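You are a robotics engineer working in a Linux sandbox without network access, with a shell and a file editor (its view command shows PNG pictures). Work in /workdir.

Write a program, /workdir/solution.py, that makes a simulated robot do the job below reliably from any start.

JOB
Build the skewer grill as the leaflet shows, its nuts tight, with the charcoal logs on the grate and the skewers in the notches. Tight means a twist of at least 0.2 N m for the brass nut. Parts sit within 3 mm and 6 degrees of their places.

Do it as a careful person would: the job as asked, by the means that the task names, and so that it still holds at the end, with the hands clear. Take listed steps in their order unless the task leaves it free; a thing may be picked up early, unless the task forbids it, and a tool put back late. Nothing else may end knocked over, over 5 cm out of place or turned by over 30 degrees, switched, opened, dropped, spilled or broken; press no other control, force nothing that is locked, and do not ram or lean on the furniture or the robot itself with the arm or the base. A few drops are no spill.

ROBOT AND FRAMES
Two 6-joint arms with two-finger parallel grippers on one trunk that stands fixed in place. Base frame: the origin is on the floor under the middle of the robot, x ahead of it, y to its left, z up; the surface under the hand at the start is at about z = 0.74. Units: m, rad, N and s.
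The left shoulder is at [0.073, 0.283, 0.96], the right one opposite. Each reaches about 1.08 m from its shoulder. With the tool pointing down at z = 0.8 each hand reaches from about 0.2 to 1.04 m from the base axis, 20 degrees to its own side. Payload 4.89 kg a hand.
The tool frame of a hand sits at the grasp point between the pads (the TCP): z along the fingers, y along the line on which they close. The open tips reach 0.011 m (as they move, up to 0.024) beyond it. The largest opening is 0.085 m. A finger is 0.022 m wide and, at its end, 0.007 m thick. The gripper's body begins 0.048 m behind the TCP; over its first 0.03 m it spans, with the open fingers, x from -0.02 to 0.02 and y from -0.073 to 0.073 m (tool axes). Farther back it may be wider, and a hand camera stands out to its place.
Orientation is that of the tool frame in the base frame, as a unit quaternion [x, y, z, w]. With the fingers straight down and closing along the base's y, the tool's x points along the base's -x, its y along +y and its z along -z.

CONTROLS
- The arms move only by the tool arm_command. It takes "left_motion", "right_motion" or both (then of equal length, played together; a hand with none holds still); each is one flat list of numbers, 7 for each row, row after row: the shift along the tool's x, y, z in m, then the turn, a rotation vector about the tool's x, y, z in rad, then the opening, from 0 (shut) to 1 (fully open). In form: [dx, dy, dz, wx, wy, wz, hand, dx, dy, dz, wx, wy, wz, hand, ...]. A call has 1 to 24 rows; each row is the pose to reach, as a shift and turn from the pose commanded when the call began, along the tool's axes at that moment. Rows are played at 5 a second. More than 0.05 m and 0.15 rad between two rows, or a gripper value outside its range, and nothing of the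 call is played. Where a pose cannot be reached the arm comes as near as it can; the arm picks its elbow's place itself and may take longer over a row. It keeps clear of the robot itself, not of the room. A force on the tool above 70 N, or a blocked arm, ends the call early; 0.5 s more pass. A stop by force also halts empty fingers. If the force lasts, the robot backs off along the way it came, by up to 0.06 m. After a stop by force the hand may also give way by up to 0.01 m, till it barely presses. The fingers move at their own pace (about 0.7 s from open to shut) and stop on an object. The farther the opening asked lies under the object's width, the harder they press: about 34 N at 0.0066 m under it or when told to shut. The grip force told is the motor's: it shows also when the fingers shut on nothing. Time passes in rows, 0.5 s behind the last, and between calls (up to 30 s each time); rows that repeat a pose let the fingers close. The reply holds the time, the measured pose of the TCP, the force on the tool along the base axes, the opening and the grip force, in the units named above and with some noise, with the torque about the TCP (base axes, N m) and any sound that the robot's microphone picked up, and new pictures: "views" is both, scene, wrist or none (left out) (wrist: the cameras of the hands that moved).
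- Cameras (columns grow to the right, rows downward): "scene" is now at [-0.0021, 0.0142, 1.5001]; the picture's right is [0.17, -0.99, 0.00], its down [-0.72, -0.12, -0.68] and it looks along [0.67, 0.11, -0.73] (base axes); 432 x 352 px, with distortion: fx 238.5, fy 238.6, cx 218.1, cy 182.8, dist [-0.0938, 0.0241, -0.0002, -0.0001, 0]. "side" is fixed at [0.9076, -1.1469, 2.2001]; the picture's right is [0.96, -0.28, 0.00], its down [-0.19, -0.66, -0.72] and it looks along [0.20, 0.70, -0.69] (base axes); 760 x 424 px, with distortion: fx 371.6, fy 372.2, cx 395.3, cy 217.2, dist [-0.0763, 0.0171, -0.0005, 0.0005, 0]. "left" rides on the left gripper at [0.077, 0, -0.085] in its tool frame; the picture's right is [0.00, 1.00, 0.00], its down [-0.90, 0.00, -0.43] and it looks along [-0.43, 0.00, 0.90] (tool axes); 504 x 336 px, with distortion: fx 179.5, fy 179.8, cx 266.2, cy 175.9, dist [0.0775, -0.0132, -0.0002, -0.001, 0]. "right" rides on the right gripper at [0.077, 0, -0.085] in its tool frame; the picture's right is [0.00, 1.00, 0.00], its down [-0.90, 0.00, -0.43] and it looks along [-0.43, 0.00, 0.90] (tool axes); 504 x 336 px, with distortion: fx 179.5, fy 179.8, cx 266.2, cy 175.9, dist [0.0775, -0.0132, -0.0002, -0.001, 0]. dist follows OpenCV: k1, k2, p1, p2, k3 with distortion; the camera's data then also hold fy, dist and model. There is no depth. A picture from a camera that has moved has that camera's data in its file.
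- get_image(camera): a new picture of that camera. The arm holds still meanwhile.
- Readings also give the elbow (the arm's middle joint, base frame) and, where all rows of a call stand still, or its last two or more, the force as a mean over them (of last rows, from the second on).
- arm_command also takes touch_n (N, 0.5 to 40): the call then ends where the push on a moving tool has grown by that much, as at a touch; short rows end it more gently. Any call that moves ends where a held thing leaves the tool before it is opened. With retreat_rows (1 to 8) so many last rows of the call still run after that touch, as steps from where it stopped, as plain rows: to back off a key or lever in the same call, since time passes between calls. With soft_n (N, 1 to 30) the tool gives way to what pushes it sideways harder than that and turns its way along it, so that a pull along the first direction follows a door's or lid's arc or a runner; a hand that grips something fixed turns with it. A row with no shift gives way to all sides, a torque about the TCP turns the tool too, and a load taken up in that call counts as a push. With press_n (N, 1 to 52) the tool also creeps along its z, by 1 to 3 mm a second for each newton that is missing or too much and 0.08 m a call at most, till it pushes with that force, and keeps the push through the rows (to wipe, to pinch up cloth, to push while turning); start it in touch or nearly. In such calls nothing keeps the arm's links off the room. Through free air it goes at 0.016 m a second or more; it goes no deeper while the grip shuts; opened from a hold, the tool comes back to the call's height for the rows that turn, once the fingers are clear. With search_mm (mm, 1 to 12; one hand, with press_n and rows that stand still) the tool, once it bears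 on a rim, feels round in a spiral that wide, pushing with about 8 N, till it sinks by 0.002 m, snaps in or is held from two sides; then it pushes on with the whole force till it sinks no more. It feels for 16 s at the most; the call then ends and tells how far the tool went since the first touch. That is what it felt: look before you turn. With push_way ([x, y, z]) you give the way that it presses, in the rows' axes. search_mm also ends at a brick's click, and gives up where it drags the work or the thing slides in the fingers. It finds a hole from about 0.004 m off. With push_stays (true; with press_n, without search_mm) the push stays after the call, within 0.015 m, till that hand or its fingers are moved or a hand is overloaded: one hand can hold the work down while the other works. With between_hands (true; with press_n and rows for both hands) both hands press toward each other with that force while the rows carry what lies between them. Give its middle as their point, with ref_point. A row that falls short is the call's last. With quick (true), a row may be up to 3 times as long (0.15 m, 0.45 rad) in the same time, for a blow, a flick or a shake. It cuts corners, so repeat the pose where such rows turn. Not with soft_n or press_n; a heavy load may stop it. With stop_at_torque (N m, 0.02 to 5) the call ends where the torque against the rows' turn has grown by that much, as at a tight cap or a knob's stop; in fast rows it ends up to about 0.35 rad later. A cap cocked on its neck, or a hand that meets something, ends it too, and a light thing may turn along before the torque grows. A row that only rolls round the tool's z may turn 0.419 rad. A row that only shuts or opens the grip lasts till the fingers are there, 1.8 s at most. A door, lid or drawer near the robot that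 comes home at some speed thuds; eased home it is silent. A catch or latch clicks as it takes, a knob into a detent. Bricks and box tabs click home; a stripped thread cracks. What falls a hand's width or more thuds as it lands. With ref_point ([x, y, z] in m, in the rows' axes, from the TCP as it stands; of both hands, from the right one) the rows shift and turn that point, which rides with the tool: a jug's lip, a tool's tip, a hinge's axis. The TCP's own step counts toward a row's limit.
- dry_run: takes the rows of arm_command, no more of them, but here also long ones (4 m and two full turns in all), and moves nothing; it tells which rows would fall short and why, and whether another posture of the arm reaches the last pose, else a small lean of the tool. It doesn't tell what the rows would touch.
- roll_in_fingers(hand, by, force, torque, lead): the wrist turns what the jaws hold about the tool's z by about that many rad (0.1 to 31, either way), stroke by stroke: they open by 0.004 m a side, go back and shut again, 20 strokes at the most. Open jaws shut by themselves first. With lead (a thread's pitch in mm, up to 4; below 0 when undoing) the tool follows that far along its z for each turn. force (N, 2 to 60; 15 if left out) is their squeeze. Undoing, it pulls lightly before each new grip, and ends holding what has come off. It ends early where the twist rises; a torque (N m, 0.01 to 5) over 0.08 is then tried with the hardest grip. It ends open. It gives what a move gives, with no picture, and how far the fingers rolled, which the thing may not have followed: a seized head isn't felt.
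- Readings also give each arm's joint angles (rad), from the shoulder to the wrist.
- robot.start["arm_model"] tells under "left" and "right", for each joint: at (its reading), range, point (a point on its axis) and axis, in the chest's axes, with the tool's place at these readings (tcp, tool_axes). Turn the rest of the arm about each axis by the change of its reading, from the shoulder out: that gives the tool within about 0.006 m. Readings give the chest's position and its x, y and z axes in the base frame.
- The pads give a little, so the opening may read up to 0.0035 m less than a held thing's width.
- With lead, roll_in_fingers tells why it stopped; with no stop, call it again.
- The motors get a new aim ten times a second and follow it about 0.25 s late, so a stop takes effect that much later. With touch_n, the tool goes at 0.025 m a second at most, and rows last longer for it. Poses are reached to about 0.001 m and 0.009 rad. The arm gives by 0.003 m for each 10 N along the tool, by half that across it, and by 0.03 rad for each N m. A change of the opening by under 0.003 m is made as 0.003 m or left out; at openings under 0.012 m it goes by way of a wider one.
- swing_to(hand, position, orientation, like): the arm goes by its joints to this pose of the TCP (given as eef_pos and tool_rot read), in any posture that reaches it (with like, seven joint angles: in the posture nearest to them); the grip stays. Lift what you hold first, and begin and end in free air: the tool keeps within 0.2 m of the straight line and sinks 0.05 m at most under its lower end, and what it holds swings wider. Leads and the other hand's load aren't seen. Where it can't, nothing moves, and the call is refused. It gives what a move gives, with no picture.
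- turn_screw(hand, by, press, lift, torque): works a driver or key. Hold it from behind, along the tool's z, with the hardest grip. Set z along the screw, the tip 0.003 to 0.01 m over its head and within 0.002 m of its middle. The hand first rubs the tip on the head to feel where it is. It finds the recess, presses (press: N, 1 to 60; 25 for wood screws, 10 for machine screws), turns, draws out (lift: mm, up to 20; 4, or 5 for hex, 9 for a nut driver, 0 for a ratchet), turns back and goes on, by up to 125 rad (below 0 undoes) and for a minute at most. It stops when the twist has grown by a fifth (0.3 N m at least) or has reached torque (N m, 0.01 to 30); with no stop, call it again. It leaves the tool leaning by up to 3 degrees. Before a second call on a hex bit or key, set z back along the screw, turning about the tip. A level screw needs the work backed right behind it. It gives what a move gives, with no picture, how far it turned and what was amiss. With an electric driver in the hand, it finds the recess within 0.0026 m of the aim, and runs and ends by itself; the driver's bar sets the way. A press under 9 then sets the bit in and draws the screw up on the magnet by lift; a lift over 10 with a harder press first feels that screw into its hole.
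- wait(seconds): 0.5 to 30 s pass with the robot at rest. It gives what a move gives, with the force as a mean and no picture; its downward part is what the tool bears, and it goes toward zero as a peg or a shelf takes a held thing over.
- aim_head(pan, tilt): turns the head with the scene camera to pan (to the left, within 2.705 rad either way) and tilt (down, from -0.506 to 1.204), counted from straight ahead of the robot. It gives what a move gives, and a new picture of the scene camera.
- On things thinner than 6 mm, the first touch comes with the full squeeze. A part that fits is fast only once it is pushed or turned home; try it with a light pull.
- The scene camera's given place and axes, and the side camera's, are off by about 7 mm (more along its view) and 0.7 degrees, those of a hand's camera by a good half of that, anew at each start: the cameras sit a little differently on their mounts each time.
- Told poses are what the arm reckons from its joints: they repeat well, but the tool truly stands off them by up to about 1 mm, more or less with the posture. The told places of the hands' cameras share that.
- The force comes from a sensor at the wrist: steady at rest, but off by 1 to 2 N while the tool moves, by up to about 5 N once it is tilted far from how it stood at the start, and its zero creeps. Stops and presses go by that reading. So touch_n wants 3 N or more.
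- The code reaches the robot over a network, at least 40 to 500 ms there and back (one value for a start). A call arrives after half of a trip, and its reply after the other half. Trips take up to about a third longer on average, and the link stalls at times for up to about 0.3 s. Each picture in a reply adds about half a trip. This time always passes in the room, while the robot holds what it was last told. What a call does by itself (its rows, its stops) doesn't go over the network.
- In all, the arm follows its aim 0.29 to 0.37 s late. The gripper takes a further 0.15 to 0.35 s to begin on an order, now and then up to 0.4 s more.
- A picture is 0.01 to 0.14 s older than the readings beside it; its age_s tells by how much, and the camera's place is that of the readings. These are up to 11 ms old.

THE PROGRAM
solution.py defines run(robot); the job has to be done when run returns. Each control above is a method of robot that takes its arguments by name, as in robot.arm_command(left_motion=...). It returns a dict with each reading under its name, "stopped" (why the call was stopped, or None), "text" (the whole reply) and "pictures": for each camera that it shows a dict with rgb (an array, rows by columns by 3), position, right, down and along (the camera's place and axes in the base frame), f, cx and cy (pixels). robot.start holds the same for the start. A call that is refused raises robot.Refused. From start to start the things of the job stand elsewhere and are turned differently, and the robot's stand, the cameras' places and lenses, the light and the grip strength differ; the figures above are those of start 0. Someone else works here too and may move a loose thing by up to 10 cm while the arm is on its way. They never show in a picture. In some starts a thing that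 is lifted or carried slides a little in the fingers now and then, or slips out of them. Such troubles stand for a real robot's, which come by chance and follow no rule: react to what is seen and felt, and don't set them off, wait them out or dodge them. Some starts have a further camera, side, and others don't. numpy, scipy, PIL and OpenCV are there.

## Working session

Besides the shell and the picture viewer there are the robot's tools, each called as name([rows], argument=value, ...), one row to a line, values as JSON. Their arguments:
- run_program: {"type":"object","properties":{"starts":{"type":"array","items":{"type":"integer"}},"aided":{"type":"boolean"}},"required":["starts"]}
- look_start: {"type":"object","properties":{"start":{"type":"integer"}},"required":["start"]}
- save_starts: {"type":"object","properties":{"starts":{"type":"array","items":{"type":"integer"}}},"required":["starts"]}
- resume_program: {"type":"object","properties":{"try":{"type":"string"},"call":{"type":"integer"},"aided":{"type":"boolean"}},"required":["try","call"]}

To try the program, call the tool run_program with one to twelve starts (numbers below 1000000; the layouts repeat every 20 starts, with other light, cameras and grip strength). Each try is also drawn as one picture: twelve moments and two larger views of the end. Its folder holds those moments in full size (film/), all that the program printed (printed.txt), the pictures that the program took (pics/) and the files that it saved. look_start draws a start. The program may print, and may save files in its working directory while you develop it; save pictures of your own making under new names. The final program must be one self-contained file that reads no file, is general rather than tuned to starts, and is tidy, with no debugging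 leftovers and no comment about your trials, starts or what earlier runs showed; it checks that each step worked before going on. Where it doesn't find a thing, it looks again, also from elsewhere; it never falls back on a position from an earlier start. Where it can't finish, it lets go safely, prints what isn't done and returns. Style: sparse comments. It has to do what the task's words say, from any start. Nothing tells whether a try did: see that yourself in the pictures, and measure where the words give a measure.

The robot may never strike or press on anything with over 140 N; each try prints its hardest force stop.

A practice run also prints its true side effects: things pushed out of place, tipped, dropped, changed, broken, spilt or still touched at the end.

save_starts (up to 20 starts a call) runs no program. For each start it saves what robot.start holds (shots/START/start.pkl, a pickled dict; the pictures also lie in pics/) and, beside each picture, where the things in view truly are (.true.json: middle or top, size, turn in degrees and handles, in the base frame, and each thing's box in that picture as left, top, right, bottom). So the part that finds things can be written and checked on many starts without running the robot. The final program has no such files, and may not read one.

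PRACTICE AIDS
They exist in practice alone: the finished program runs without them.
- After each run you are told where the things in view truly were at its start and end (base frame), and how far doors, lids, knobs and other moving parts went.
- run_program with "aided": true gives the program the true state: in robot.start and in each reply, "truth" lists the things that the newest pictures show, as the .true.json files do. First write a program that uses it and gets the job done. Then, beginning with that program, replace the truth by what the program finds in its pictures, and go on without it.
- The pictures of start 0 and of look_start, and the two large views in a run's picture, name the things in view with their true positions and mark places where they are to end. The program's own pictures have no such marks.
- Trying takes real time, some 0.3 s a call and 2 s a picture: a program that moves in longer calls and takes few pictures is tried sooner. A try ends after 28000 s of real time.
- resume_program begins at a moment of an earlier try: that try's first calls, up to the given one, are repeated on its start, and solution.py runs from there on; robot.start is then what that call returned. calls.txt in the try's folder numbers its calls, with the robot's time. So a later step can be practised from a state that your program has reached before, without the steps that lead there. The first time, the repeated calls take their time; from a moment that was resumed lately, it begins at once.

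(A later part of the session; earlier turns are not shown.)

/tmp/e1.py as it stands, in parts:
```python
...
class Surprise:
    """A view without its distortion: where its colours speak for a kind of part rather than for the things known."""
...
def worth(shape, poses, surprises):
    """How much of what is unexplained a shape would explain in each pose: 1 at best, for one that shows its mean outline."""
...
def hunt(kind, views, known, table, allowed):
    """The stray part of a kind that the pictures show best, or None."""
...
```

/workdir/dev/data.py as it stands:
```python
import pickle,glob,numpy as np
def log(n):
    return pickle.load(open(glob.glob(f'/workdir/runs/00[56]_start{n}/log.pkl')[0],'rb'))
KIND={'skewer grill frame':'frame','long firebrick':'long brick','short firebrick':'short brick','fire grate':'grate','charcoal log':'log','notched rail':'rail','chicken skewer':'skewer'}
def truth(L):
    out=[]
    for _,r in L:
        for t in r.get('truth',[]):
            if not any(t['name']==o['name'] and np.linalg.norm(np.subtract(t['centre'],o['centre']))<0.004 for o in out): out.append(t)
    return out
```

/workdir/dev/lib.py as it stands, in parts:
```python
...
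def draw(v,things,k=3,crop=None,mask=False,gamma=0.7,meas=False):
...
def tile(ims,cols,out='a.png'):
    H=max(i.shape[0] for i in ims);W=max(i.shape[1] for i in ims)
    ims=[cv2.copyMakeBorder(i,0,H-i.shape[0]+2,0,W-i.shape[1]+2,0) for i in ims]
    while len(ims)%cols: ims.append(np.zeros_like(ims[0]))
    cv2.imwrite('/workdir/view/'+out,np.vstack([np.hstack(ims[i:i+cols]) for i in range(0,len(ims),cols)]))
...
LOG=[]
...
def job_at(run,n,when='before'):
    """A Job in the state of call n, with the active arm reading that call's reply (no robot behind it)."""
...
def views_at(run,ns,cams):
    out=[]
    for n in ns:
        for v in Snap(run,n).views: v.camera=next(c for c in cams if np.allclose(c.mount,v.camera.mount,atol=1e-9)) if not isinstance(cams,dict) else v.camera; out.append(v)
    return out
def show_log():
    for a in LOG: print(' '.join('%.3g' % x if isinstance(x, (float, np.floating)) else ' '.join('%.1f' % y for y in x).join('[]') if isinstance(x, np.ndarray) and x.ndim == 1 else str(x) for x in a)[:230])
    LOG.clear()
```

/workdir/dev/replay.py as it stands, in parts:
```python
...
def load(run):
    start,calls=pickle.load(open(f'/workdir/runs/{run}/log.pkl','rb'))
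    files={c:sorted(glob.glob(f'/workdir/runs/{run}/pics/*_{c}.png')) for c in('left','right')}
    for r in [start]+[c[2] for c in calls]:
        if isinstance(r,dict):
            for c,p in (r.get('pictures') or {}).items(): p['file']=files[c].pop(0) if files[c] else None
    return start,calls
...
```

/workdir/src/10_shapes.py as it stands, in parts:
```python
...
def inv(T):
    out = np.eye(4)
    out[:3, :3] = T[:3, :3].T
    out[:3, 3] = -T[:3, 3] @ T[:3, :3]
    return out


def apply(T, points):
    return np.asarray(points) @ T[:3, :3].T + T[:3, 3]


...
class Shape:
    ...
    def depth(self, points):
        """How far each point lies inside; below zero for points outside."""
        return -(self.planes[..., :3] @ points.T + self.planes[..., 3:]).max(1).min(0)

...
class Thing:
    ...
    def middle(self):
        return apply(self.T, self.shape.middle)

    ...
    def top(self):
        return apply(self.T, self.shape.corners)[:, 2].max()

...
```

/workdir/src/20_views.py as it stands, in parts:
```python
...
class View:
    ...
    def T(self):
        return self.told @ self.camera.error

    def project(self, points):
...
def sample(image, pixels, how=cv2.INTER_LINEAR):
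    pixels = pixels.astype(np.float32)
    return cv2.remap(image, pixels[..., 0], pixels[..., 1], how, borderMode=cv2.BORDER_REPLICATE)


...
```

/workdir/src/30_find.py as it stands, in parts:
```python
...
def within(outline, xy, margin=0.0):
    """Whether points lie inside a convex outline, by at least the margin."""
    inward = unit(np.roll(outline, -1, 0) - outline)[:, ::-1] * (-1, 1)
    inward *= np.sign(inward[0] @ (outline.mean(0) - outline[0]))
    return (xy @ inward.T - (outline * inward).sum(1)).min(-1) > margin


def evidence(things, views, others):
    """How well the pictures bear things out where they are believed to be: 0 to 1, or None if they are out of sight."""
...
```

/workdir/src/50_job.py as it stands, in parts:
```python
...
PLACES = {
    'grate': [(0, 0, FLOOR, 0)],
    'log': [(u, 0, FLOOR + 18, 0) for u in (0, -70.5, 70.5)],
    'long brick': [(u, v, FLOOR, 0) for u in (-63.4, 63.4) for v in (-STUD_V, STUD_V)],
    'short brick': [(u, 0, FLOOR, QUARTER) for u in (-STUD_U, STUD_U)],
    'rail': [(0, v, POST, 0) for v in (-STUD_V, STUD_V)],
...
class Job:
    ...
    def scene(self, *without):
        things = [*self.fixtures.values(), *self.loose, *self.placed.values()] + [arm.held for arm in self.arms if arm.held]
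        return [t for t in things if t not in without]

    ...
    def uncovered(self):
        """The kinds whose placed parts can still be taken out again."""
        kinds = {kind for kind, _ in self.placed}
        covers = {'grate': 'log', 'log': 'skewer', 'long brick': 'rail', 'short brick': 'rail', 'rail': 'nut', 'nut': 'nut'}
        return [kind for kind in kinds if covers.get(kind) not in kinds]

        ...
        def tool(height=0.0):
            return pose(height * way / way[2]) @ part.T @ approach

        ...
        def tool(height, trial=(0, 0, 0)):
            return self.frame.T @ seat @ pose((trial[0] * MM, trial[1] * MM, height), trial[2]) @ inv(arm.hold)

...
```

```bash
cd /workdir && cat build.py dev/footer.py dev/lib.py dev/noscrew.py dev/w4.py dev/ed.py; ls runs dev
```

```text
import glob,sys
s=''.join(open(f).read() for f in sorted(glob.glob('/workdir/src/[0-9]*.py')))
if 'final' in sys.argv: s=''.join(l for l in s.splitlines(True) if '#DBG' not in l)
else: s+=open('/workdir/dev/footer.py').read()
for f in sys.argv[1:]:
    if f.endswith('.py'): s+=open(f).read()
open('/workdir/solution.py','w').write(s)


# ======== development harness (not in the final program)
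import pickle, time, traceback
np.set_printoptions(precision=2, suppress=True, linewidth=200)
NOTES, CALLS = [], []
def note(*a):
    s = '%d ' % len(CALLS) + ' '.join('%.3g' % x if isinstance(x, (float, np.floating)) else ' '.join('%.1f' % y for y in x).join('[]') if isinstance(x, np.ndarray) and x.ndim == 1 else str(x) for x in a)
    NOTES.append(s.replace("the force on the tool changed by as much as was asked; the commanded pose now lies on the row's line, as far along as the tool got", 'TOUCH').replace('stopped in row', 'row'))
def extra(reply):
    known = ('t:', 'left_', 'right_', 'left joints', 'right joints', 'chest', 'head pan')
    return ' / '.join(l for l in reply['text'].split('\n') if not l.startswith(known))[:400]
def slim(r):
    r = dict(r)
    if r.get('pictures'): r['pictures'] = {c: {k: v for k, v in p.items() if k != 'rgb'} for c, p in r['pictures'].items() if c in ('left', 'right')}
    return r
JOBS, SNAPS = [], {}
_init = Job.__init__
def _init2(s, *a): JOBS.append(s); _init(s, *a)
Job.__init__ = _init2
def state(job):
    f = lambda t: (t.kind, t.T.copy())
    return dict(fixtures={k: f(t) for k, t in job.fixtures.items()}, loose=[f(t) for t in job.loose], placed={k: f(t) for k, t in job.placed.items()},
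        held={a.side: (f(a.held), a.hold.copy()) for a in job.arms if a.held}, cams={a.side: (a.camera.mount, a.camera.error.copy(), a.camera.blue) for a in job.arms},
        table=job.table, active=job.active.side, frame_began=job.frame_began, failures=list(job.failures))
class Logged:
    def __init__(s, robot): s.r, s.start, s.Refused = robot, robot.start, robot.Refused
    def __getattr__(s, name):
        def call(**kw):
            if JOBS: SNAPS[len(CALLS)] = state(JOBS[0])
            try: rep = getattr(s.r, name)(**kw)
            except s.Refused as e:
                CALLS.append((name, kw, str(e))); note('REFUSED', name, e); raise
            CALLS.append((name, kw, slim(rep)))
            x = extra(rep)
            if any(w in x for w in ('sound', 'short', 'reach', 'left the')): note('TEXT', x)
            return rep
        return call
_run = run
def run(robot):
    try: _run(Logged(robot))
    except Exception: note(traceback.format_exc()); print(traceback.format_exc()[-120:])
    finally:
        open('notes.txt', 'w').write('\n'.join(NOTES) + '\n')
        if 'REPLAY' not in globals(): pickle.dump((slim(robot.start), CALLS), open('log.pkl', 'wb')); pickle.dump(SNAPS, open('states.pkl', 'wb'))
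import sys,glob,time
sys.path.insert(0,'/workdir/dev')
exec(''.join(open(f).read() for f in sorted(glob.glob('/workdir/src/[0-9]*.py'))))
from data import *
def tool_of(rep,side):
    T=pose(rep[side+'_eef_pos']); T[:3,:3]=Rotation.from_quat(rep[side+'_tool_rot']).as_matrix(); return T
def views_of(L,tags,cams):
    out=[]
    for tag,rep in L:
        if tag in tags:
            for s in ('left','right'):
                if s in rep.get('pictures',{}):
                    v=View(cams[s],rep['pictures'][s],tool_of(rep,s),rep[s+'_opening']); v.side=s; v.tag=tag; out.append(v)
    return out
def true_things(L):
    out=[]
    for t in truth(L):
        k=KIND[t['name']]; c=t['centre']; y=np.radians(t['yaw'])
        if k in('log','skewer'): y+=np.pi/2
        out.append(Thing(k,pose((c[0],c[1],TABLE+(0.019 if k=='skewer' else 0)),y)))
    return out
def draw(v,things,k=3,crop=None,mask=False,gamma=0.7,meas=False):
    im=((v.rgb[:,:,::-1]/255.)**gamma*255).astype(np.uint8)
    if mask: im[v.free==0]//=2
    im=cv2.resize(im,None,fx=k,fy=k,interpolation=cv2.INTER_CUBIC)
    g=gradient_of(v)
    for t in things:
        e=Edges(t,v,g,things)
        if not len(e.points): continue
        uv=v.project(apply(t.T,e.points))
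        for p,r in zip(uv,e.rim):
            x,y=((p+0.5)*k-0.5).round().astype(int)
            if 0<=y<im.shape[0] and 0<=x<im.shape[1]: im[y:y+1+(k>3),x:x+1+(k>3)]=(0,0,255) if r else (0,255,0)
    if crop is not None: im=im[int(crop[1]*k):int(crop[3]*k),int(crop[0]*k):int(crop[2]*k)]
    return im
def tile(ims,cols,out='a.png'):
    H=max(i.shape[0] for i in ims);W=max(i.shape[1] for i in ims)
    ims=[cv2.copyMakeBorder(i,0,H-i.shape[0]+2,0,W-i.shape[1]+2,0) for i in ims]
    while len(ims)%cols: ims.append(np.zeros_like(ims[0]))
    cv2.imwrite('/workdir/view/'+out,np.vstack([np.hstack(ims[i:i+cols]) for i in range(0,len(ims),cols)]))
np.set_printoptions(precision=2,suppress=True,linewidth=170)
def unpack(s):
    c=Camera(); c.error=s[2]; return View(c,s[1],s[3],s[4]),Thing(*s[5]),[Thing(*t[:2]) for t in s[6]]
import replay as RP, pickle, os
def cams_of(run,ncal=23):
    f=f'/workdir/dev/cache_{run}.pkl'
    if not os.path.exists(f):
        G,job=RP.replay(run,ncal,'/workdir/solution.py')
        pickle.dump(({a.side:(a.camera.mount,a.camera.error,a.camera.blue) for a in job.arms},[(t.kind,t.T) for t in job.scene()]),open(f,'wb'))
    d,sc=pickle.load(open(f,'rb')); cams={}
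    for s,(m,e,b) in d.items(): cams[s]=Camera(m); cams[s].error=e; cams[s].blue=b
    return cams,[Thing(*t[:2]) for t in sc]
def view_at(run,n,cams,_c={}):
    if run not in _c: _c[run]=RP.load(run)[1]
    r=RP.filled(_c[run][n-1][2]); s=[s for s in('left','right') if s in r['pictures']][0]
    v=View(cams[s],r['pictures'][s],tool_of(r,s),r[s+'_opening']); v.reply=r; return v
LOG=[]
def note(*a): LOG.append(a)
COL={'frame':(60,60,60),'leaflet':(200,200,200),'board':(230,230,230),'grate':(120,120,120),'log':(0,0,0),'long brick':(120,180,210),'short brick':(60,60,200),'rail':(160,160,160),'nut':(0,200,255),'skewer':(50,120,220)}
def plan(job,k=600,label=''):
    im=np.full((int(0.95*k),int(1.5*k),3),255,np.uint8); px=lambda p:np.stack([(0.8-p[...,1])*k,(1.25-p[...,0])*k],-1).astype(np.int32)
    cv2.fillPoly(im,[px(job.table)],(240,210,180))
    for t in job.scene():
        if t.kind=='skewer':
            for s in t.shape.solids: cv2.fillConvexPoly(im,cv2.convexHull(px(apply(t.T,s))),COL[t.kind])
        else: cv2.fillPoly(im,[px(t.footprint())],COL[t.kind])
    for a in job.arms: cv2.circle(im,tuple(px(a.base[:2]).tolist()),int(0.945*k),(0,150,0))
    cv2.putText(im,label,(5,20),0,0.7,(0,0,0),2)
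    return im
class Snap:
    """State at call n of a run (needs snap.py): .view .things .frame .held .placed .loose"""
    _c={}
    def __init__(s,run,n,when='before',side=None):
        old=os.path.exists(f'/workdir/runs/{run}/snaps.pkl')
        if run not in s._c: s._c[run]=(RP.load(run)[1],pickle.load(open(f'/workdir/runs/{run}/'+('snaps' if old else 'states')+'.pkl','rb')))
        calls,snaps=s._c[run]; st=s.st=(snaps[n].get(when) or snaps[n]['before']) if old else snaps[n-1 if when=='before' or n not in snaps else n]
        r=s.reply=RP.filled(calls[n-1][2]); s.cams={}
        for k,(m,e,b) in st['cams'].items(): s.cams[k]=Camera(m); s.cams[k].error=e; s.cams[k].blue=b
        s.views=[View(s.cams[k],r['pictures'][k],tool_of(r,k),r[k+'_opening']) for k in('left','right') if k in r['pictures']]
        s.view=s.views[0] if s.views else None
        s.fixtures={k:Thing(*t[:2]) for k,t in st['fixtures'].items()}; s.frame=s.fixtures.get('frame')
        s.loose=[Thing(*t[:2]) for t in st['loose']]; s.placed={k:Thing(*t[:2]) for k,t in st['placed'].items()}
        s.held=next((Thing(*t[:2]) for t,h in st['held'].values()),None)
        for k,(t,h) in st['held'].items(): s.held.T=tool_of(r,k)@h; s.hold=h
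        s.things=[*s.fixtures.values(),*s.loose,*s.placed.values()]+[s.held]*(s.held is not None)
def raw(v,k=2,crop=None,gamma=0.7): return draw(v,[],k,crop,gamma=gamma)
def job_at(run,n,when='before'):
    """A Job in the state of call n, with the active arm reading that call's reply (no robot behind it)."""
    s=Snap(run,n,when)
    class R: pass
    R.start=RP.filled(RP.load(run)[0]) if run not in job_at.st else job_at.st[run]; job_at.st[run]=R.start
    j=Job(R); j.fixtures,j.loose,j.placed,j.table=s.fixtures,s.loose,s.placed,s.st['table']; j.frame_began=s.st.get('frame_began',s.frame.T[:3,3])
    for a in j.arms:
        a.camera=s.cams[a.side]; a.read(s.reply)
        if a.side in s.st['held']: a.held,a.hold=s.held,s.hold
        if a.side==s.st['active']: j.active=a
    return j
job_at.st={}
def views_at(run,ns,cams):
    out=[]
    for n in ns:
        for v in Snap(run,n).views: v.camera=next(c for c in cams if np.allclose(c.mount,v.camera.mount,atol=1e-9)) if not isinstance(cams,dict) else v.camera; out.append(v)
    return out
def show_log():
    for a in LOG: print(' '.join('%.3g' % x if isinstance(x, (float, np.floating)) else ' '.join('%.1f' % y for y in x).join('[]') if isinstance(x, np.ndarray) and x.ndim == 1 else str(x) for x in a)[:230])
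    LOG.clear()

Job.screw = lambda self, arm: None
from lib import *
def test(run,ns,drop=None,show=True):
    j=job_at(run,ns[-1],'before'); cams=[a.camera for a in j.arms]
    V=views_at(run,ns,cams)
    old=None
    if drop:
        key=[k for k in j.placed if k[0]==drop[0]][drop[1]] if drop[1]>=0 else None
        old=j.placed.pop(key) if key else j.loose.pop([i for i,t in enumerate(j.loose) if t.kind==drop[0]][drop[1]])
    c=np.mean([v.tool[:2,3] for v in V],0); t0=time.time()
    kind=drop[0] if drop else next(k for k in PLACES if j.missing(k)>0)
    j.frame_stays(V); LOG.clear()
    p=hunt(kind,V,j.scene(),j.table,lambda xy:(abs(xy-c)<0.22).all(-1)&within(j.table,xy,0.005))
    print(run,ns,kind,'t=%.1f'%(time.time()-t0), None if p is None or old is None else untwist(inv(old.T)@p.T)*1000); show_log()
    return j,p,V
if __name__=='__main__':
    ims=[]
    for run,ns in (('010_start11',[192,193,194]),('010_start14',[48,49,50])):
        j,p,V=test(run,ns)
        if p:
            ims+=[draw(v,j.scene()+[p],1.3) for v in V[1:]]
            j.loose.append(p); t0=time.time(); G=any_grasps(p); t1=time.time(); K=j.ways_to_take(p,G); print(len(G),len(K),t1-t0,time.time()-t1)
            for k in K[:4]: print('%.1f %.1f'%(k.cost,k.grasp.cost),k.arm.side,k.grasp.width,k.opening,k.grasp.T[:3,3]*1000,(p.T@k.grasp.T)[:3,2],landing(p.kind,k.grasp.T,k.grasp.width)[1][2,:3])
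    tile(ims,2)
def sub(f,a,b,n=1):
    f='/workdir/src/'+{10:'10_shapes',20:'20_views',30:'30_find',35:'35_hunt',45:'45_grips',40:'40_arm',50:'50_job'}[f]+'.py'
    s=open(f).read(); assert s.count(a)>=1,(f,a); assert n==0 or s.count(a)==1,('many',a); open(f,'w').write(s.replace(a,b))
def between(f,a,b,new):
    """Replaces from the start of a up to the start of b (None: the end)."""
    f='/workdir/src/'+{10:'10_shapes',20:'20_views',30:'30_find',35:'35_hunt',45:'45_grips',40:'40_arm',50:'50_job'}[f]+'.py'
    s=open(f).read(); assert s.count(a)==1,(s.count(a),a); i=s.index(a); j=len(s) if b is None else s.index(b,i+1)
    open(f,'w').write(s[:i]+new+s[j:])
dev:
a.txt
b.txt
ba.py
ba2.py
base0.py
base1.py
cache_008_start0.pkl
cache_008_start2.pkl
cache_008_start3.pkl
cache_008_start5.pkl
cols.pkl
data.py
ed.py
fit0.pkl
fit1.pkl
fit10.pkl
fit11.pkl
fit12.pkl
fit13.pkl
fit14.pkl
fit15.pkl
fit16.pkl
fit17.pkl
fit18.pkl
fit19.pkl
fit2.pkl
fit3.pkl
fit4.pkl
fit5.pkl
fit6.pkl
fit7.pkl
fit8.pkl
fit9.pkl
fits.pkl
footer.py
held_008_start0.pkl
held_008_start2.pkl
held_008_start5.pkl
lib.py
noscrew.py
rect.py
replay.py
snap.py
src_v1
src_v2
src_v3
state0.pkl
state1.pkl
state10.pkl
state11.pkl
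state12.pkl
state13.pkl
state14.pkl
state15.pkl
state16.pkl
state17.pkl
state18.pkl
state19.pkl
state2.pkl
state3.pkl
state4.pkl
state5.pkl
state6.pkl
state7.pkl
state8.pkl
state9.pkl
t1.py
t10.py
t11.py
t12.py
t13.py
t14.py
t2.py
t3.py
t4.py
t5.py
t6.py
t7.py
t8.py
t9.py
u1.py
u2.py
u3.py
u4.py
u5.py
u6.py
u7.py
u8.py
u9.py
v1.py
v2.py
v3.py
w1.py
w2.py
w3.py
w4.py
x1.py

runs:
002_start8
003_start0
005_start0
005_start1
005_start2
005_start3
005_start4
005_start5
005_start6
005_start7
005_start8
005_start9
006_start10
006_start11
006_start12
006_start13
006_start14
006_start15
006_start16
006_start17
006_start18
006_start19
007_start0
007_start3
008_start0
008_start2
008_start3
008_start5
009_start0
009_start1
009_start14
009_start3
010_start0
010_start11
010_start14
010_start17
010_start4
010_start6
010_start7
010_start9
```

```bash
cd /workdir/dev && export OMP_NUM_THREADS=1 OPENBLAS_NUM_THREADS=1 && cat replay.py u8.py v3.py && grep -n "frame\b.*\|sits" ../runs/010_start0/notes.txt | grep sits | awk '{print $1,$3,$4}' | sed 's/^[0-9]*://' | uniq -c | head -50
```

```text
"""replay(run, stop) -> module globals and the Job as it stood when call `stop` (1-based) had just returned + processed up to the next call."""
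import pickle,glob,json,cv2,sys,os,numpy as np
class Done(BaseException): pass
def load(run):
    start,calls=pickle.load(open(f'/workdir/runs/{run}/log.pkl','rb'))
    files={c:sorted(glob.glob(f'/workdir/runs/{run}/pics/*_{c}.png')) for c in('left','right')}
    for r in [start]+[c[2] for c in calls]:
        if isinstance(r,dict):
            for c,p in (r.get('pictures') or {}).items(): p['file']=files[c].pop(0) if files[c] else None
    return start,calls
def filled(r):
    r=dict(r); r['pictures']={c:dict(p,rgb=cv2.imread(p['file'])[:,:,::-1].copy()) for c,p in (r.get('pictures') or {}).items()}
    return r
class Fake:
    class Refused(Exception): pass
    def __init__(s,run,stop):
        start,s.calls=load(run); s.start=filled(start); s.i=0; s.stop=stop
    def __getattr__(s,name):
        def call(**kw):
            if s.i>=min(s.stop,len(s.calls)): raise Done
            n,k,r=s.calls[s.i]; s.i+=1
            assert n==name,(s.i,n,name)
            if isinstance(r,str): raise s.Refused(r)
            return filled(r)
        return call
def replay(run,stop=10**6,src=None,hook=None):
    G={'REPLAY':1,'__name__':'sol'}; exec(open(src or f'/workdir/runs/{run}/solution.py').read(),G)
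    jobs=[]; init=G['Job'].__init__
    def i2(s,*a): jobs.append(s); init(s,*a)
    G['Job'].__init__=i2
    if hook: hook(G)
    d=os.getcwd(); os.chdir('/tmp')
    try: G['run'](Fake(run,stop))
    except Done: pass
    os.chdir(d)
    return G,jobs[0]
from lib import *
import types
def make(n,fresh=False):
    L=log(n); st=L[0][1]
    if 'arm_model' not in st: st=dict(RP.filled(RP.load('008_start0')[0]),**{k:v for k,v in st.items() if k!='pictures'}); st['pictures']=L[0][1]['pictures']
    job=Job(types.SimpleNamespace(start=st,Refused=KeyError))
    f=f'/workdir/dev/state{n}.pkl'
    if fresh or not os.path.exists(f):
        cams={a.side:a.camera for a in job.arms}
        V=views_of(L,['survey'],cams)
        job.look_everywhere=lambda:(V,WORKTOP); job.calibrate=lambda *a:None
        job.survey()
        pickle.dump(([(t.kind,t.T) for t in job.fixtures.values()],[(t.kind,t.T) for t in job.loose],job.table),open(f,'wb'))
    fx,lo,job.table=pickle.load(open(f,'rb'))
    job.fixtures={k:Thing(k,T) for k,T in fx}; job.loose=[Thing(*t) for t in lo]
    return job,L
if __name__=='__main__':
  for n in map(int,sys.argv[2:]):
    t0=time.time(); job,L=make(n,sys.argv[1]=='fresh'); out=[]
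    T=true_things(L)
    err=max((min(np.linalg.norm(w.T[:2,3]-t.T[:2,3])*1000 for w in job.scene() if w.kind==t.kind),t.kind) for t in T)
    out.append(f'{job.fixtures["board"].T[:2,3]} n={len(job.loose)} err {err[0]:.1f} {err[1]} t={time.time()-t0:.0f}'); t0=time.time(); out.append('pts '+' '.join('%.0f'%a[1] for a in LOG if a[0]=='    point')+' dirs '+' '.join('%.0f'%np.degrees(yaw_of(t.T)) for t in job.loose if t.kind=='skewer')+' true '+' '.join('%.0f'%np.degrees(yaw_of(t.T)) for t in T if t.kind=='skewer')); LOG.clear()
    def take(part,t):
        job.loose.remove(part); t.arm.held=part; job.active=t.arm
    def put(arm,place,seat):
        p=arm.held; p.T=job.frame.T@seat; job.placed[p.kind,place]=p; arm.held=None
    def lay(arm,goal):
        p=arm.held; p.T=goal; job.loose.append(p); arm.held=None
    job.take,job.put,job.lay_down,job.search=take,put,lay,lambda *a:None
    job.frame_began=job.frame.T[:3,3]
    def trav(*a,**k): raise KeyError
    job.travel=trav
    while job.pull_needed() is not None:
        p=job.pull_needed()
        try: job.draw_frame_near(p)
        except KeyError: job.frame.T=job.frame.T@pose(p); out.append(f'PULL {p*1000}')
    for _ in range(26):
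        k=job.next_kind()
        if not k: break
        try: job.fetch(k)
        except Stuck as e: out.append('STUCK '+str(e)); break
    for a in LOG:
        if a[0]=='shift': out.append(f'SHIFT {a[1]} {a[3][:2].round()}->{a[5][:2].round()} {a[7]}')
        elif a[0]=='choose' and (a[4]>3 or a[7] or a[9] or abs(a[13])>0.01): out.append(f'{a[1][:4]}:{a[4]:.1f}{a[5][0]}/{a[7]}/{a[9]:.1f}/{a[11]:.0f}/{a[13]:.2f}'.replace('/0.00','').replace('/-0.00',''))
    print(n,' '.join(out),f'plan {time.time()-t0:.0f}s',flush=True)
from lib import *
import re
# in-hand tracking and frame fits, replayed per carried part from the first sight on
def seq(run,a,b):
    hold=None
    for n in range(a,b):
        s=Snap(run,n)
        if not(s.view and s.held): continue
        j=job_at(run,n); arm=j.active
        if hold is None:
            began=arm.held.T; fit([arm.held],[arm.view],(),GRIPPED,(2,1.5,1,1)); hold=inv(arm.T)@arm.held.T; print(run,n,arm.held.kind,'gripped',untwist(inv(began)@arm.held.T)*1000); continue
        if Snap._c[run][0][n-1][1].get('touch_n'): continue
        arm.hold=hold; arm.held.T=arm.T@hold
        try: j.sight_held(arm)
        except Trouble as e: print(e)
        hold=arm.hold; j.frame_stays([arm.view])
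        h,f=LOG[-2],LOG[-1]; LOG.clear(); print('  ',n,h[1].round(1),round(h[2] or -1,2),'  frame',f[1].round(1),round(f[2] or -1,2))
for a,b in ((92,99),(315,320),(393,404),(432,441),(455,467),(475,480),(502,504),(558,565)): seq('009_start3',a,b)
for a,b in ((309,311),(357,359),(392,398),(406,408),(424,426)): seq('009_start1',a,b)
      1 42 grate (0,
      1 97 log (70.5,
      1 97 log (0,
      1 97 log (-70.5,
      1 158 log (70.5,
      1 158 log (0,
      1 158 log (-70.5,
      4 158 long brick
      1 192 log (70.5,
      1 192 log (0,
      1 192 log (-70.5,
      4 192 long brick
      2 192 short brick
      1 223 log (70.5,
      1 223 log (0,
      1 223 log (-70.5,
      2 223 rail (0,
      1 256 log (70.5,
      1 256 log (0,
      1 256 log (-70.5,
      1 285 log (70.5,
      1 285 log (0,
      1 285 log (-70.5,
      1 392 skewer (-23,
      1 392 skewer (23,
      1 392 skewer (69,
      1 392 skewer (-69,
```

View /workdir/view/a.png

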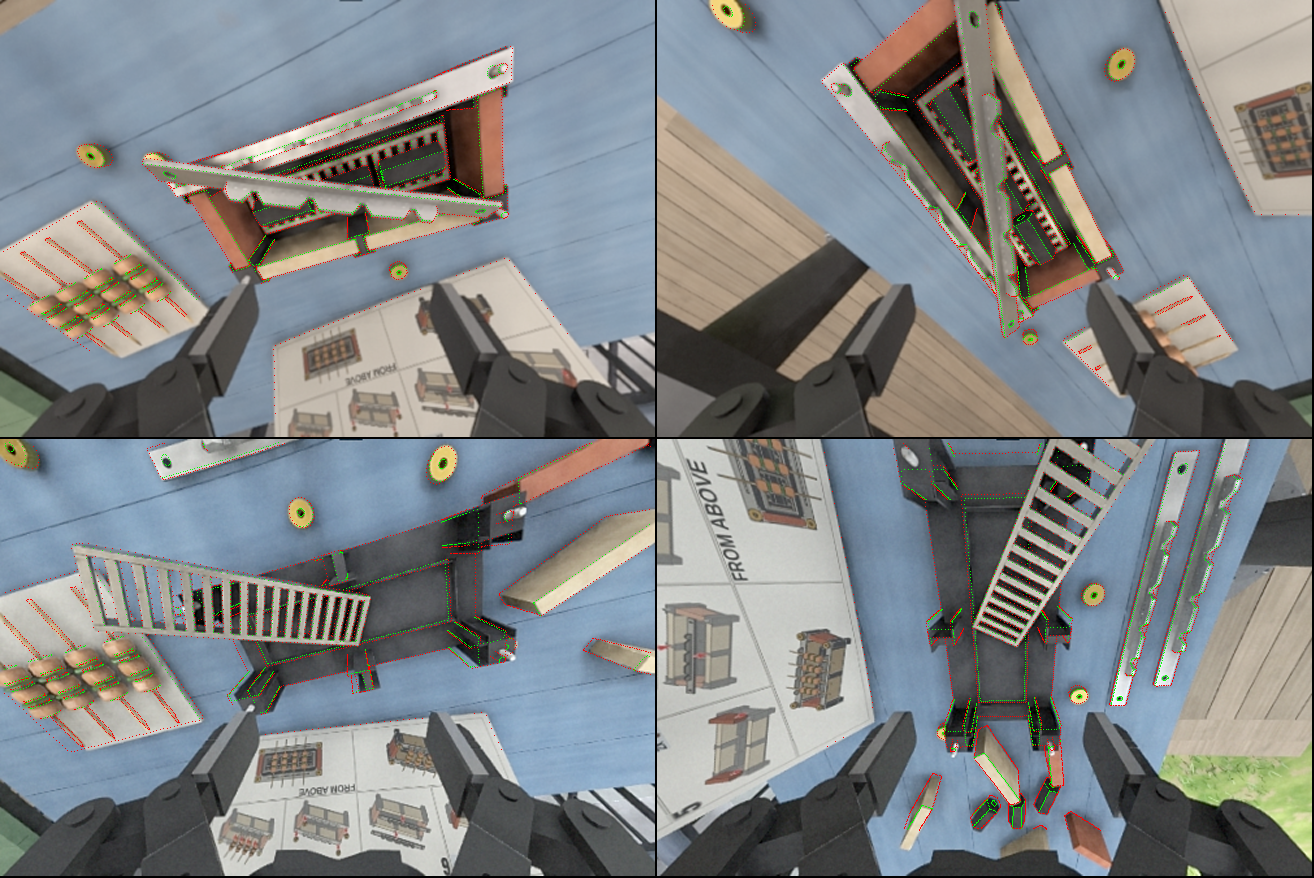

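```bash
cd /workdir/dev && export OMP_NUM_THREADS=1 OPENBLAS_NUM_THREADS=1 && cat > w5.py <<'E'
from lib import *
import re,random
def triples(run):
    out=[]
    for l in open(f'/workdir/runs/{run}/notes.txt'):
        if re.match(r'\d+ +sits',l):
            n=int(l.split()[0])
            if n not in out: out.append(n)
    return out
def pics_before(run,n):
    calls=RP.load(run)[1]; ns=[k for k in range(n-8,n+1) if isinstance(calls[k-1][2],dict) and calls[k-1][2].get('pictures')]
    return ns[-3:]
def err(a,b):
    pa,pb=apply(a.T,a.shape.corners),apply(b.T,b.shape.corners)
    return max(-b.shape.depth(apply(inv(b.T),pa)).min(),0)*1000
if __name__=='__main__':
  rnd=random.Random(int(sys.argv[1]))
  for run in sys.argv[2:]:
    for n in triples(run):
        ns=pics_before(run,n)
        j=job_at(run,n,'after'); V=views_at(run,ns,[a.camera for a in j.arms]); c=np.mean([v.tool[:2,3] for v in V],0)
        allowed=lambda xy:(abs(xy-c)<0.22).all(-1)&within(j.table,xy,0.005)
        near=[t for t in j.loose+[p for p in j.placed.values() if p.kind in j.uncovered()] if (abs(t.middle[:2]-c)<0.2).all()]
        out=[]
        for t in rnd.sample(near,min(2,len(near))):
            t0=time.time(); LOG.clear(); p=hunt(t.kind,V,j.scene(t),j.table,allowed); top=LOG[0] if LOG else [0]*11
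            out.append('%s%s %s (%.2f %.2f %.2f) d%.0f'%(t.kind,'' if t in j.loose else '*','NONE' if p is None else '%.1f'%err(p,t),*top[-3:],np.linalg.norm(t.middle[:2]-c)*1000))
        k=rnd.choice(list(PLACES)); LOG.clear(); p=hunt(k,V,j.scene(),j.table,allowed); top=LOG[0] if LOG else [0]*11
        out.append('no %s %s (%.2f %.2f %.2f)'%(k,'ok' if p is None else 'PHANTOM '+str(p.middle*1000),*top[-3:]))
        print(run[4:],n,' | '.join(out),flush=True)
E
(python3 w5.py 1 010_start0 010_start6 010_start17 > a.txt 2>&1 &  python3 w5.py 2 010_start7 010_start9 010_start4 > b.txt 2>&1; wait); cat a.txt b.txt
```

```text
start0 42 nut 0.1 (1.26 0.78 0.40) d212 | nut 8.8 (2.15 0.93 1.22) d213 | no skewer ok (0.07 0.61 -0.08)
start0 97 nut 8.9 (1.96 0.95 1.00) d145 | nut 10.8 (2.01 0.69 1.24) d213 | no grate ok (-0.43 0.00 0.07)
start0 158 long brick* 0.5 (1.99 1.00 0.99) d87 | long brick* 0.3 (2.01 1.00 0.97) d84 | no short brick ok (-0.46 0.00 0.00)
start0 192 short brick* 1.5 (2.43 0.95 1.47) d136 | long brick* 0.2 (1.94 1.00 0.90) d87 | no skewer ok (0.26 0.72 0.03)
start0 223 log* 2.6 (1.02 0.90 0.21) d72 | nut 9.1 (1.97 0.92 1.04) d145 | no short brick ok (-0.46 0.00 -0.00)
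start0 256 skewer 74.2 (1.09 0.59 0.99) d188 | log* 22.1 (1.21 0.88 0.33) d212 | no short brick ok (-0.46 0.00 -0.00)
start0 285 log* 0.3 (1.13 0.92 0.17) d69 | log* 1.0 (1.10 0.92 0.19) d71 | no nut ok (0.63 0.90 -0.09)
start0 392 skewer* 95.4 (1.87 0.58 1.33) d68 | skewer* 87.1 (1.89 0.52 1.39) d24 | no nut ok (-0.08 0.04 -0.20)
start6 41 nut 8.3 (1.67 0.78 0.89) d132 | long brick 0.7 (1.75 0.97 0.70) d227 | no long brick ok (-0.46 0.00 0.00)
start6 83 long brick 0.7 (1.74 0.98 0.68) d228 | log* 0.6 (1.17 0.93 0.20) d72 | no grate ok (-0.26 0.29 -0.05)
start6 142 long brick* 0.7 (1.96 0.98 0.98) d87 | nut 10.8 (1.67 0.87 0.80) d132 | no short brick ok (-0.02 0.00 0.00)
start6 165 long brick* 1.2 (1.32 0.99 0.31) d191 | short brick 0.0 (1.66 0.98 0.60) d74 | no short brick ok (-0.46 0.00 0.00)
start6 181 short brick* 1.7 (2.28 1.00 1.29) d135 | nut 11.5 (1.62 0.75 0.92) d177 | no rail ok (-0.32 0.00 0.00)
start6 211 log* 0.7 (1.17 0.94 0.19) d70 | rail* 1.1 (2.82 0.87 1.93) d56 | no short brick ok (-0.14 0.00 0.00)
start6 260 log* 0.4 (1.11 0.93 0.14) d3 | log* 0.5 (1.16 0.93 0.19) d69 | no long brick ok (-0.46 0.00 0.00)
start6 263 log* 0.1 (1.18 0.94 0.20) d70 | log* 0.4 (1.18 0.92 0.21) d71 | no skewer ok (0.31 0.52 0.28)
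start6 274 log* 1.6 (1.17 0.96 0.17) d173 | log* 1.2 (1.29 0.95 0.30) d183 | no grate ok (-0.46 0.00 0.00)
start6 290 log* 0.7 (1.15 0.94 0.17) d3 | log* 0.8 (1.18 0.94 0.20) d70 | no log ok (0.47 1.00 -0.03)
start6 397 skewer* 89.3 (1.68 0.46 1.25) d24 | skewer* 82.9 (1.60 0.52 1.19) d24 | no nut ok (0.30 0.30 -0.09)
start17 38 nut 12.0 (1.87 0.86 1.01) d114 | grate* 78.6 (1.78 0.44 1.38) d2 | no nut ok (-0.46 0.00 0.00)
start17 101 log* 2.8 (1.14 0.91 0.23) d71 | log* 0.7 (1.11 0.97 0.10) d3 | no rail ok (-0.08 0.47 -0.09)
start17 158 log* 0.5 (1.07 0.96 0.08) d2 | log* 0.1 (1.14 0.94 0.17) d71 | no long brick ok (-0.46 0.00 -0.00)
start17 190 long brick* 0.3 (2.04 1.00 1.01) d85 | long brick* 0.3 (2.01 1.00 1.01) d84 | no skewer ok (-0.21 0.31 -0.02)
start17 237 log* 0.4 (1.06 0.90 0.14) d71 | log* 0.7 (1.15 0.93 0.18) d69 | no rail ok (0.34 0.84 -0.00)
start17 290 nut 12.9 (1.78 0.91 0.88) d2 | log* 14.1 (1.18 0.85 0.33) d156 | no log ok (-0.17 0.00 -0.23)
start17 293 log* 1.8 (1.19 0.92 0.28) d124 | log 1.4 (1.20 0.90 0.26) d138 | no nut ok (0.79 0.85 -0.01)
start17 309 log* 0.5 (1.05 0.90 0.10) d2 | log* 1.6 (0.96 0.91 0.08) d71 | no rail ok (-0.46 0.00 0.00)
start17 325 log* 0.2 (1.04 0.90 0.10) d71 | log* 0.8 (1.18 0.94 0.19) d69 | no grate ok (-0.10 0.00 -0.06)
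start17 443 skewer* NONE (1.69 0.29 1.44) d69 | skewer* 89.4 (1.47 0.42 1.45) d69 | no rail ok (-0.46 0.00 0.00)
start7 38 rail 0.5 (1.72 0.72 0.92) d196 | grate* 1.5 (1.74 0.96 0.76) d1 | no grate ok (-0.37 0.00 0.13)
start7 82 log 2.3 (1.19 0.93 0.23) d83 | log 15.5 (1.02 0.92 0.07) d4 | no log ok (0.75 0.74 -0.02)
start7 121 nut 10.4 (2.02 0.89 1.15) d147 | nut 0.2 (1.15 0.94 0.13) d192 | no rail ok (-0.19 0.52 -0.21)
start7 136 nut 10.3 (1.99 0.86 1.14) d167 | nut 9.7 (2.01 0.98 1.03) d147 | no grate ok (-0.43 0.00 0.03)
start7 206 long brick* 0.7 (1.97 0.99 0.94) d88 | long brick* 0.7 (2.01 1.00 0.97) d88 | no log ok (0.22 0.76 -0.04)
start7 245 log* 0.8 (1.10 0.92 0.14) d2 | long brick* 0.2 (2.02 0.99 1.00) d87 | no short brick ok (-0.27 0.00 -0.00)
start7 277 rail* 0.9 (2.84 0.82 2.00) d57 | log* 0.2 (1.09 0.95 0.11) d2 | no rail ok (-0.39 0.00 0.11)
start7 332 log* 0.0 (1.10 0.94 0.12) d2 | log* 0.9 (1.13 0.95 0.19) d70 | no grate ok (-0.16 0.01 -0.01)
start7 409 skewer* NONE (1.55 0.34 1.25) d67 | skewer* NONE (1.99 0.40 1.64) d72 | no short brick ok (0.07 0.54 -0.22)
start9 51 nut 10.6 (1.64 0.80 0.84) d154 | nut 10.0 (1.87 0.88 0.99) d143 | no short brick ok (-0.16 0.00 -0.00)
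start9 91 log* 0.4 (1.09 0.94 0.11) d3 | nut 9.5 (1.80 0.83 0.97) d147 | no rail ok (-0.17 0.41 -0.08)
start9 152 nut 9.2 (1.58 0.72 0.87) d154 | nut 11.5 (1.86 0.94 0.97) d143 | no log ok (-0.46 0.00 0.00)
start9 185 rail 1.2 (1.52 0.89 0.55) d196 | nut 9.6 (1.61 0.71 0.90) d154 | no long brick ok (-0.50 0.00 0.00)
start9 218 nut 11.4 (1.82 0.90 0.95) d142 | nut 10.0 (1.53 0.70 0.83) d154 | no rail ok (0.29 0.44 -0.05)
start9 280 log* 0.7 (1.18 0.98 0.16) d69 | log* 0.3 (1.21 0.96 0.24) d73 | no rail ok (-0.42 0.13 -0.05)
start9 381 skewer* 87.2 (1.43 0.47 1.22) d71 | skewer* 90.3 (2.08 0.66 1.46) d68 | no skewer ok (-0.08 0.03 -0.19)
start4 41 grate* 0.8 (1.73 0.89 0.81) d1 | nut 10.0 (2.02 0.90 1.12) d127 | no rail ok (-0.46 0.00 0.00)
start4 84 nut 11.5 (1.95 0.91 1.07) d126 | log* 7.4 (0.81 0.90 0.04) d72 | no long brick ok (-0.30 0.25 -0.06)
start4 139 long brick* 0.9 (2.00 0.99 0.97) d88 | long brick* 0.8 (2.01 0.99 0.97) d87 | no log ok (-0.09 0.00 0.00)
start4 170 long brick* 1.0 (2.05 1.00 1.05) d84 | long brick* 0.4 (1.98 0.99 0.95) d86 | no nut ok (-0.46 0.00 0.00)
start4 202 rail* 0.2 (3.26 0.91 2.32) d60 | log* 0.5 (1.16 0.94 0.19) d71 | no short brick ok (-0.45 0.00 0.01)
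start4 252 log* 0.9 (1.36 0.94 0.37) d154 | log* 0.1 (1.74 0.93 0.77) d202 | no rail ok (-0.46 0.00 0.00)
start4 255 log* 0.9 (1.30 0.95 0.31) d124 | log* 0.7 (1.20 0.89 0.27) d169 | no nut PHANTOM [509.65 -10.34 751.18] (2.01 0.99 1.02)
```

```bash
cd /workdir/dev && export OMP_NUM_THREADS=1 OPENBLAS_NUM_THREADS=1 && cat > w6.py <<'E'
from w5 import *
def case(run,n,kind,idx=0):
    ns=pics_before(run,n)
    j=job_at(run,n,'after'); V=views_at(run,ns,[a.camera for a in j.arms]); c=np.mean([v.tool[:2,3] for v in V],0)
    allowed=lambda xy:(abs(xy-c)<0.22).all(-1)&within(j.table,xy,0.005)
    near=sorted([t for t in j.scene() if t.kind==kind],key=lambda t:np.linalg.norm(t.middle[:2]-c)); t=near[idx]
    return j,V,t,allowed
def crop(v,things,c,r=30,k=5):
    p=v.project(c); x,y=np.clip(p,r,v.size-r)
    return draw(v,things,k,(x-r,y-r,x+r,y+r))
if __name__=='__main__':
  ims=[]
  for run,n,kind,idx,r in eval(sys.argv[1]):
    j,V,t,allowed=case(run,n,kind,idx); LOG.clear(); p=hunt(kind,V,j.scene(t),j.table,allowed)
    S=[Surprise(v,kind,j.scene(t),j.table) for v in V]
    print(run,n,'true',t.middle*1000,'worth',worth(t.shape,t.T[None],S),evidence([t],V,j.scene())); show_log()
    ims+=[crop(v,j.scene(t)+[p or t],t.middle,r,max(1,110//r)) for v in V]+[crop(v,j.scene(),t.middle,r,max(1,110//r)) for v in V]
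  tile(ims,6)
E
python3 w6.py "[('010_start0',97,'nut',0,22),('010_start9',152,'nut',0,22),('010_start0',392,'skewer',0,110),('010_start7',82,'log',0,36)]"
```

```text
010_start0 97 true [669.88  51.79 747.1 ] worth [0.93] 0.8125
    hunt nut [669.8 52.2 750.0] up [-26.6 52.4 80.9] yaw -69.9 1.96 0.951 1
    hunt nut [668.3 50.7 753.8] up [-33.1 -51.0 -79.4] yaw -69.7 1.89 0.868 1.02
    hunt nut [669.8 51.0 749.3] up [-24.0 56.7 78.8] yaw -139 1.87 0.932 0.947
010_start9 152 true [671.88 145.54 747.1 ] worth [0.85] 0.8863636363636364
    hunt nut [673.0 145.4 752.5] up [16.4 -58.6 79.3] yaw 56.1 1.86 0.939 0.965
    hunt nut [670.9 146.5 754.9] up [6.9 59.9 -79.7] yaw 50.7 1.85 0.877 1
    hunt nut [670.9 146.0 755.5] up [-47.5 -40.1 -78.4] yaw -154 1.82 0.858 1.01
010_start0 392 true [809.83  55.68 842.55] worth [1.21] 0.9021113243761996
    hunt skewer [782.8 55.2 838.6] up [97.4 -0.1 22.8] yaw 34.6 1.9 0.556 1.38
    hunt skewer [783.0 58.2 858.4] up [-94.2 0.2 33.5] yaw -141 1.87 0.551 1.4
    hunt skewer [807.8 56.1 845.7] up [-97.2 0.7 23.3] yaw -117 1.72 0.543 1.45
010_start7 82 true [664.95  47.35 800.82] worth [-0.21] 0.7679371584699454
    hunt log [665.1 62.8 801.6] up [-0.0 0.0 100.0] yaw 89.4 1.02 0.919 0.0663
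    hunt log [665.1 62.8 801.6] up [-0.0 0.0 100.0] yaw 89.4 1.02 0.919 0.0663
    hunt log [665.1 62.8 801.6] up [-0.0 0.0 100.0] yaw 89.4 1.02 0.919 0.0663
```

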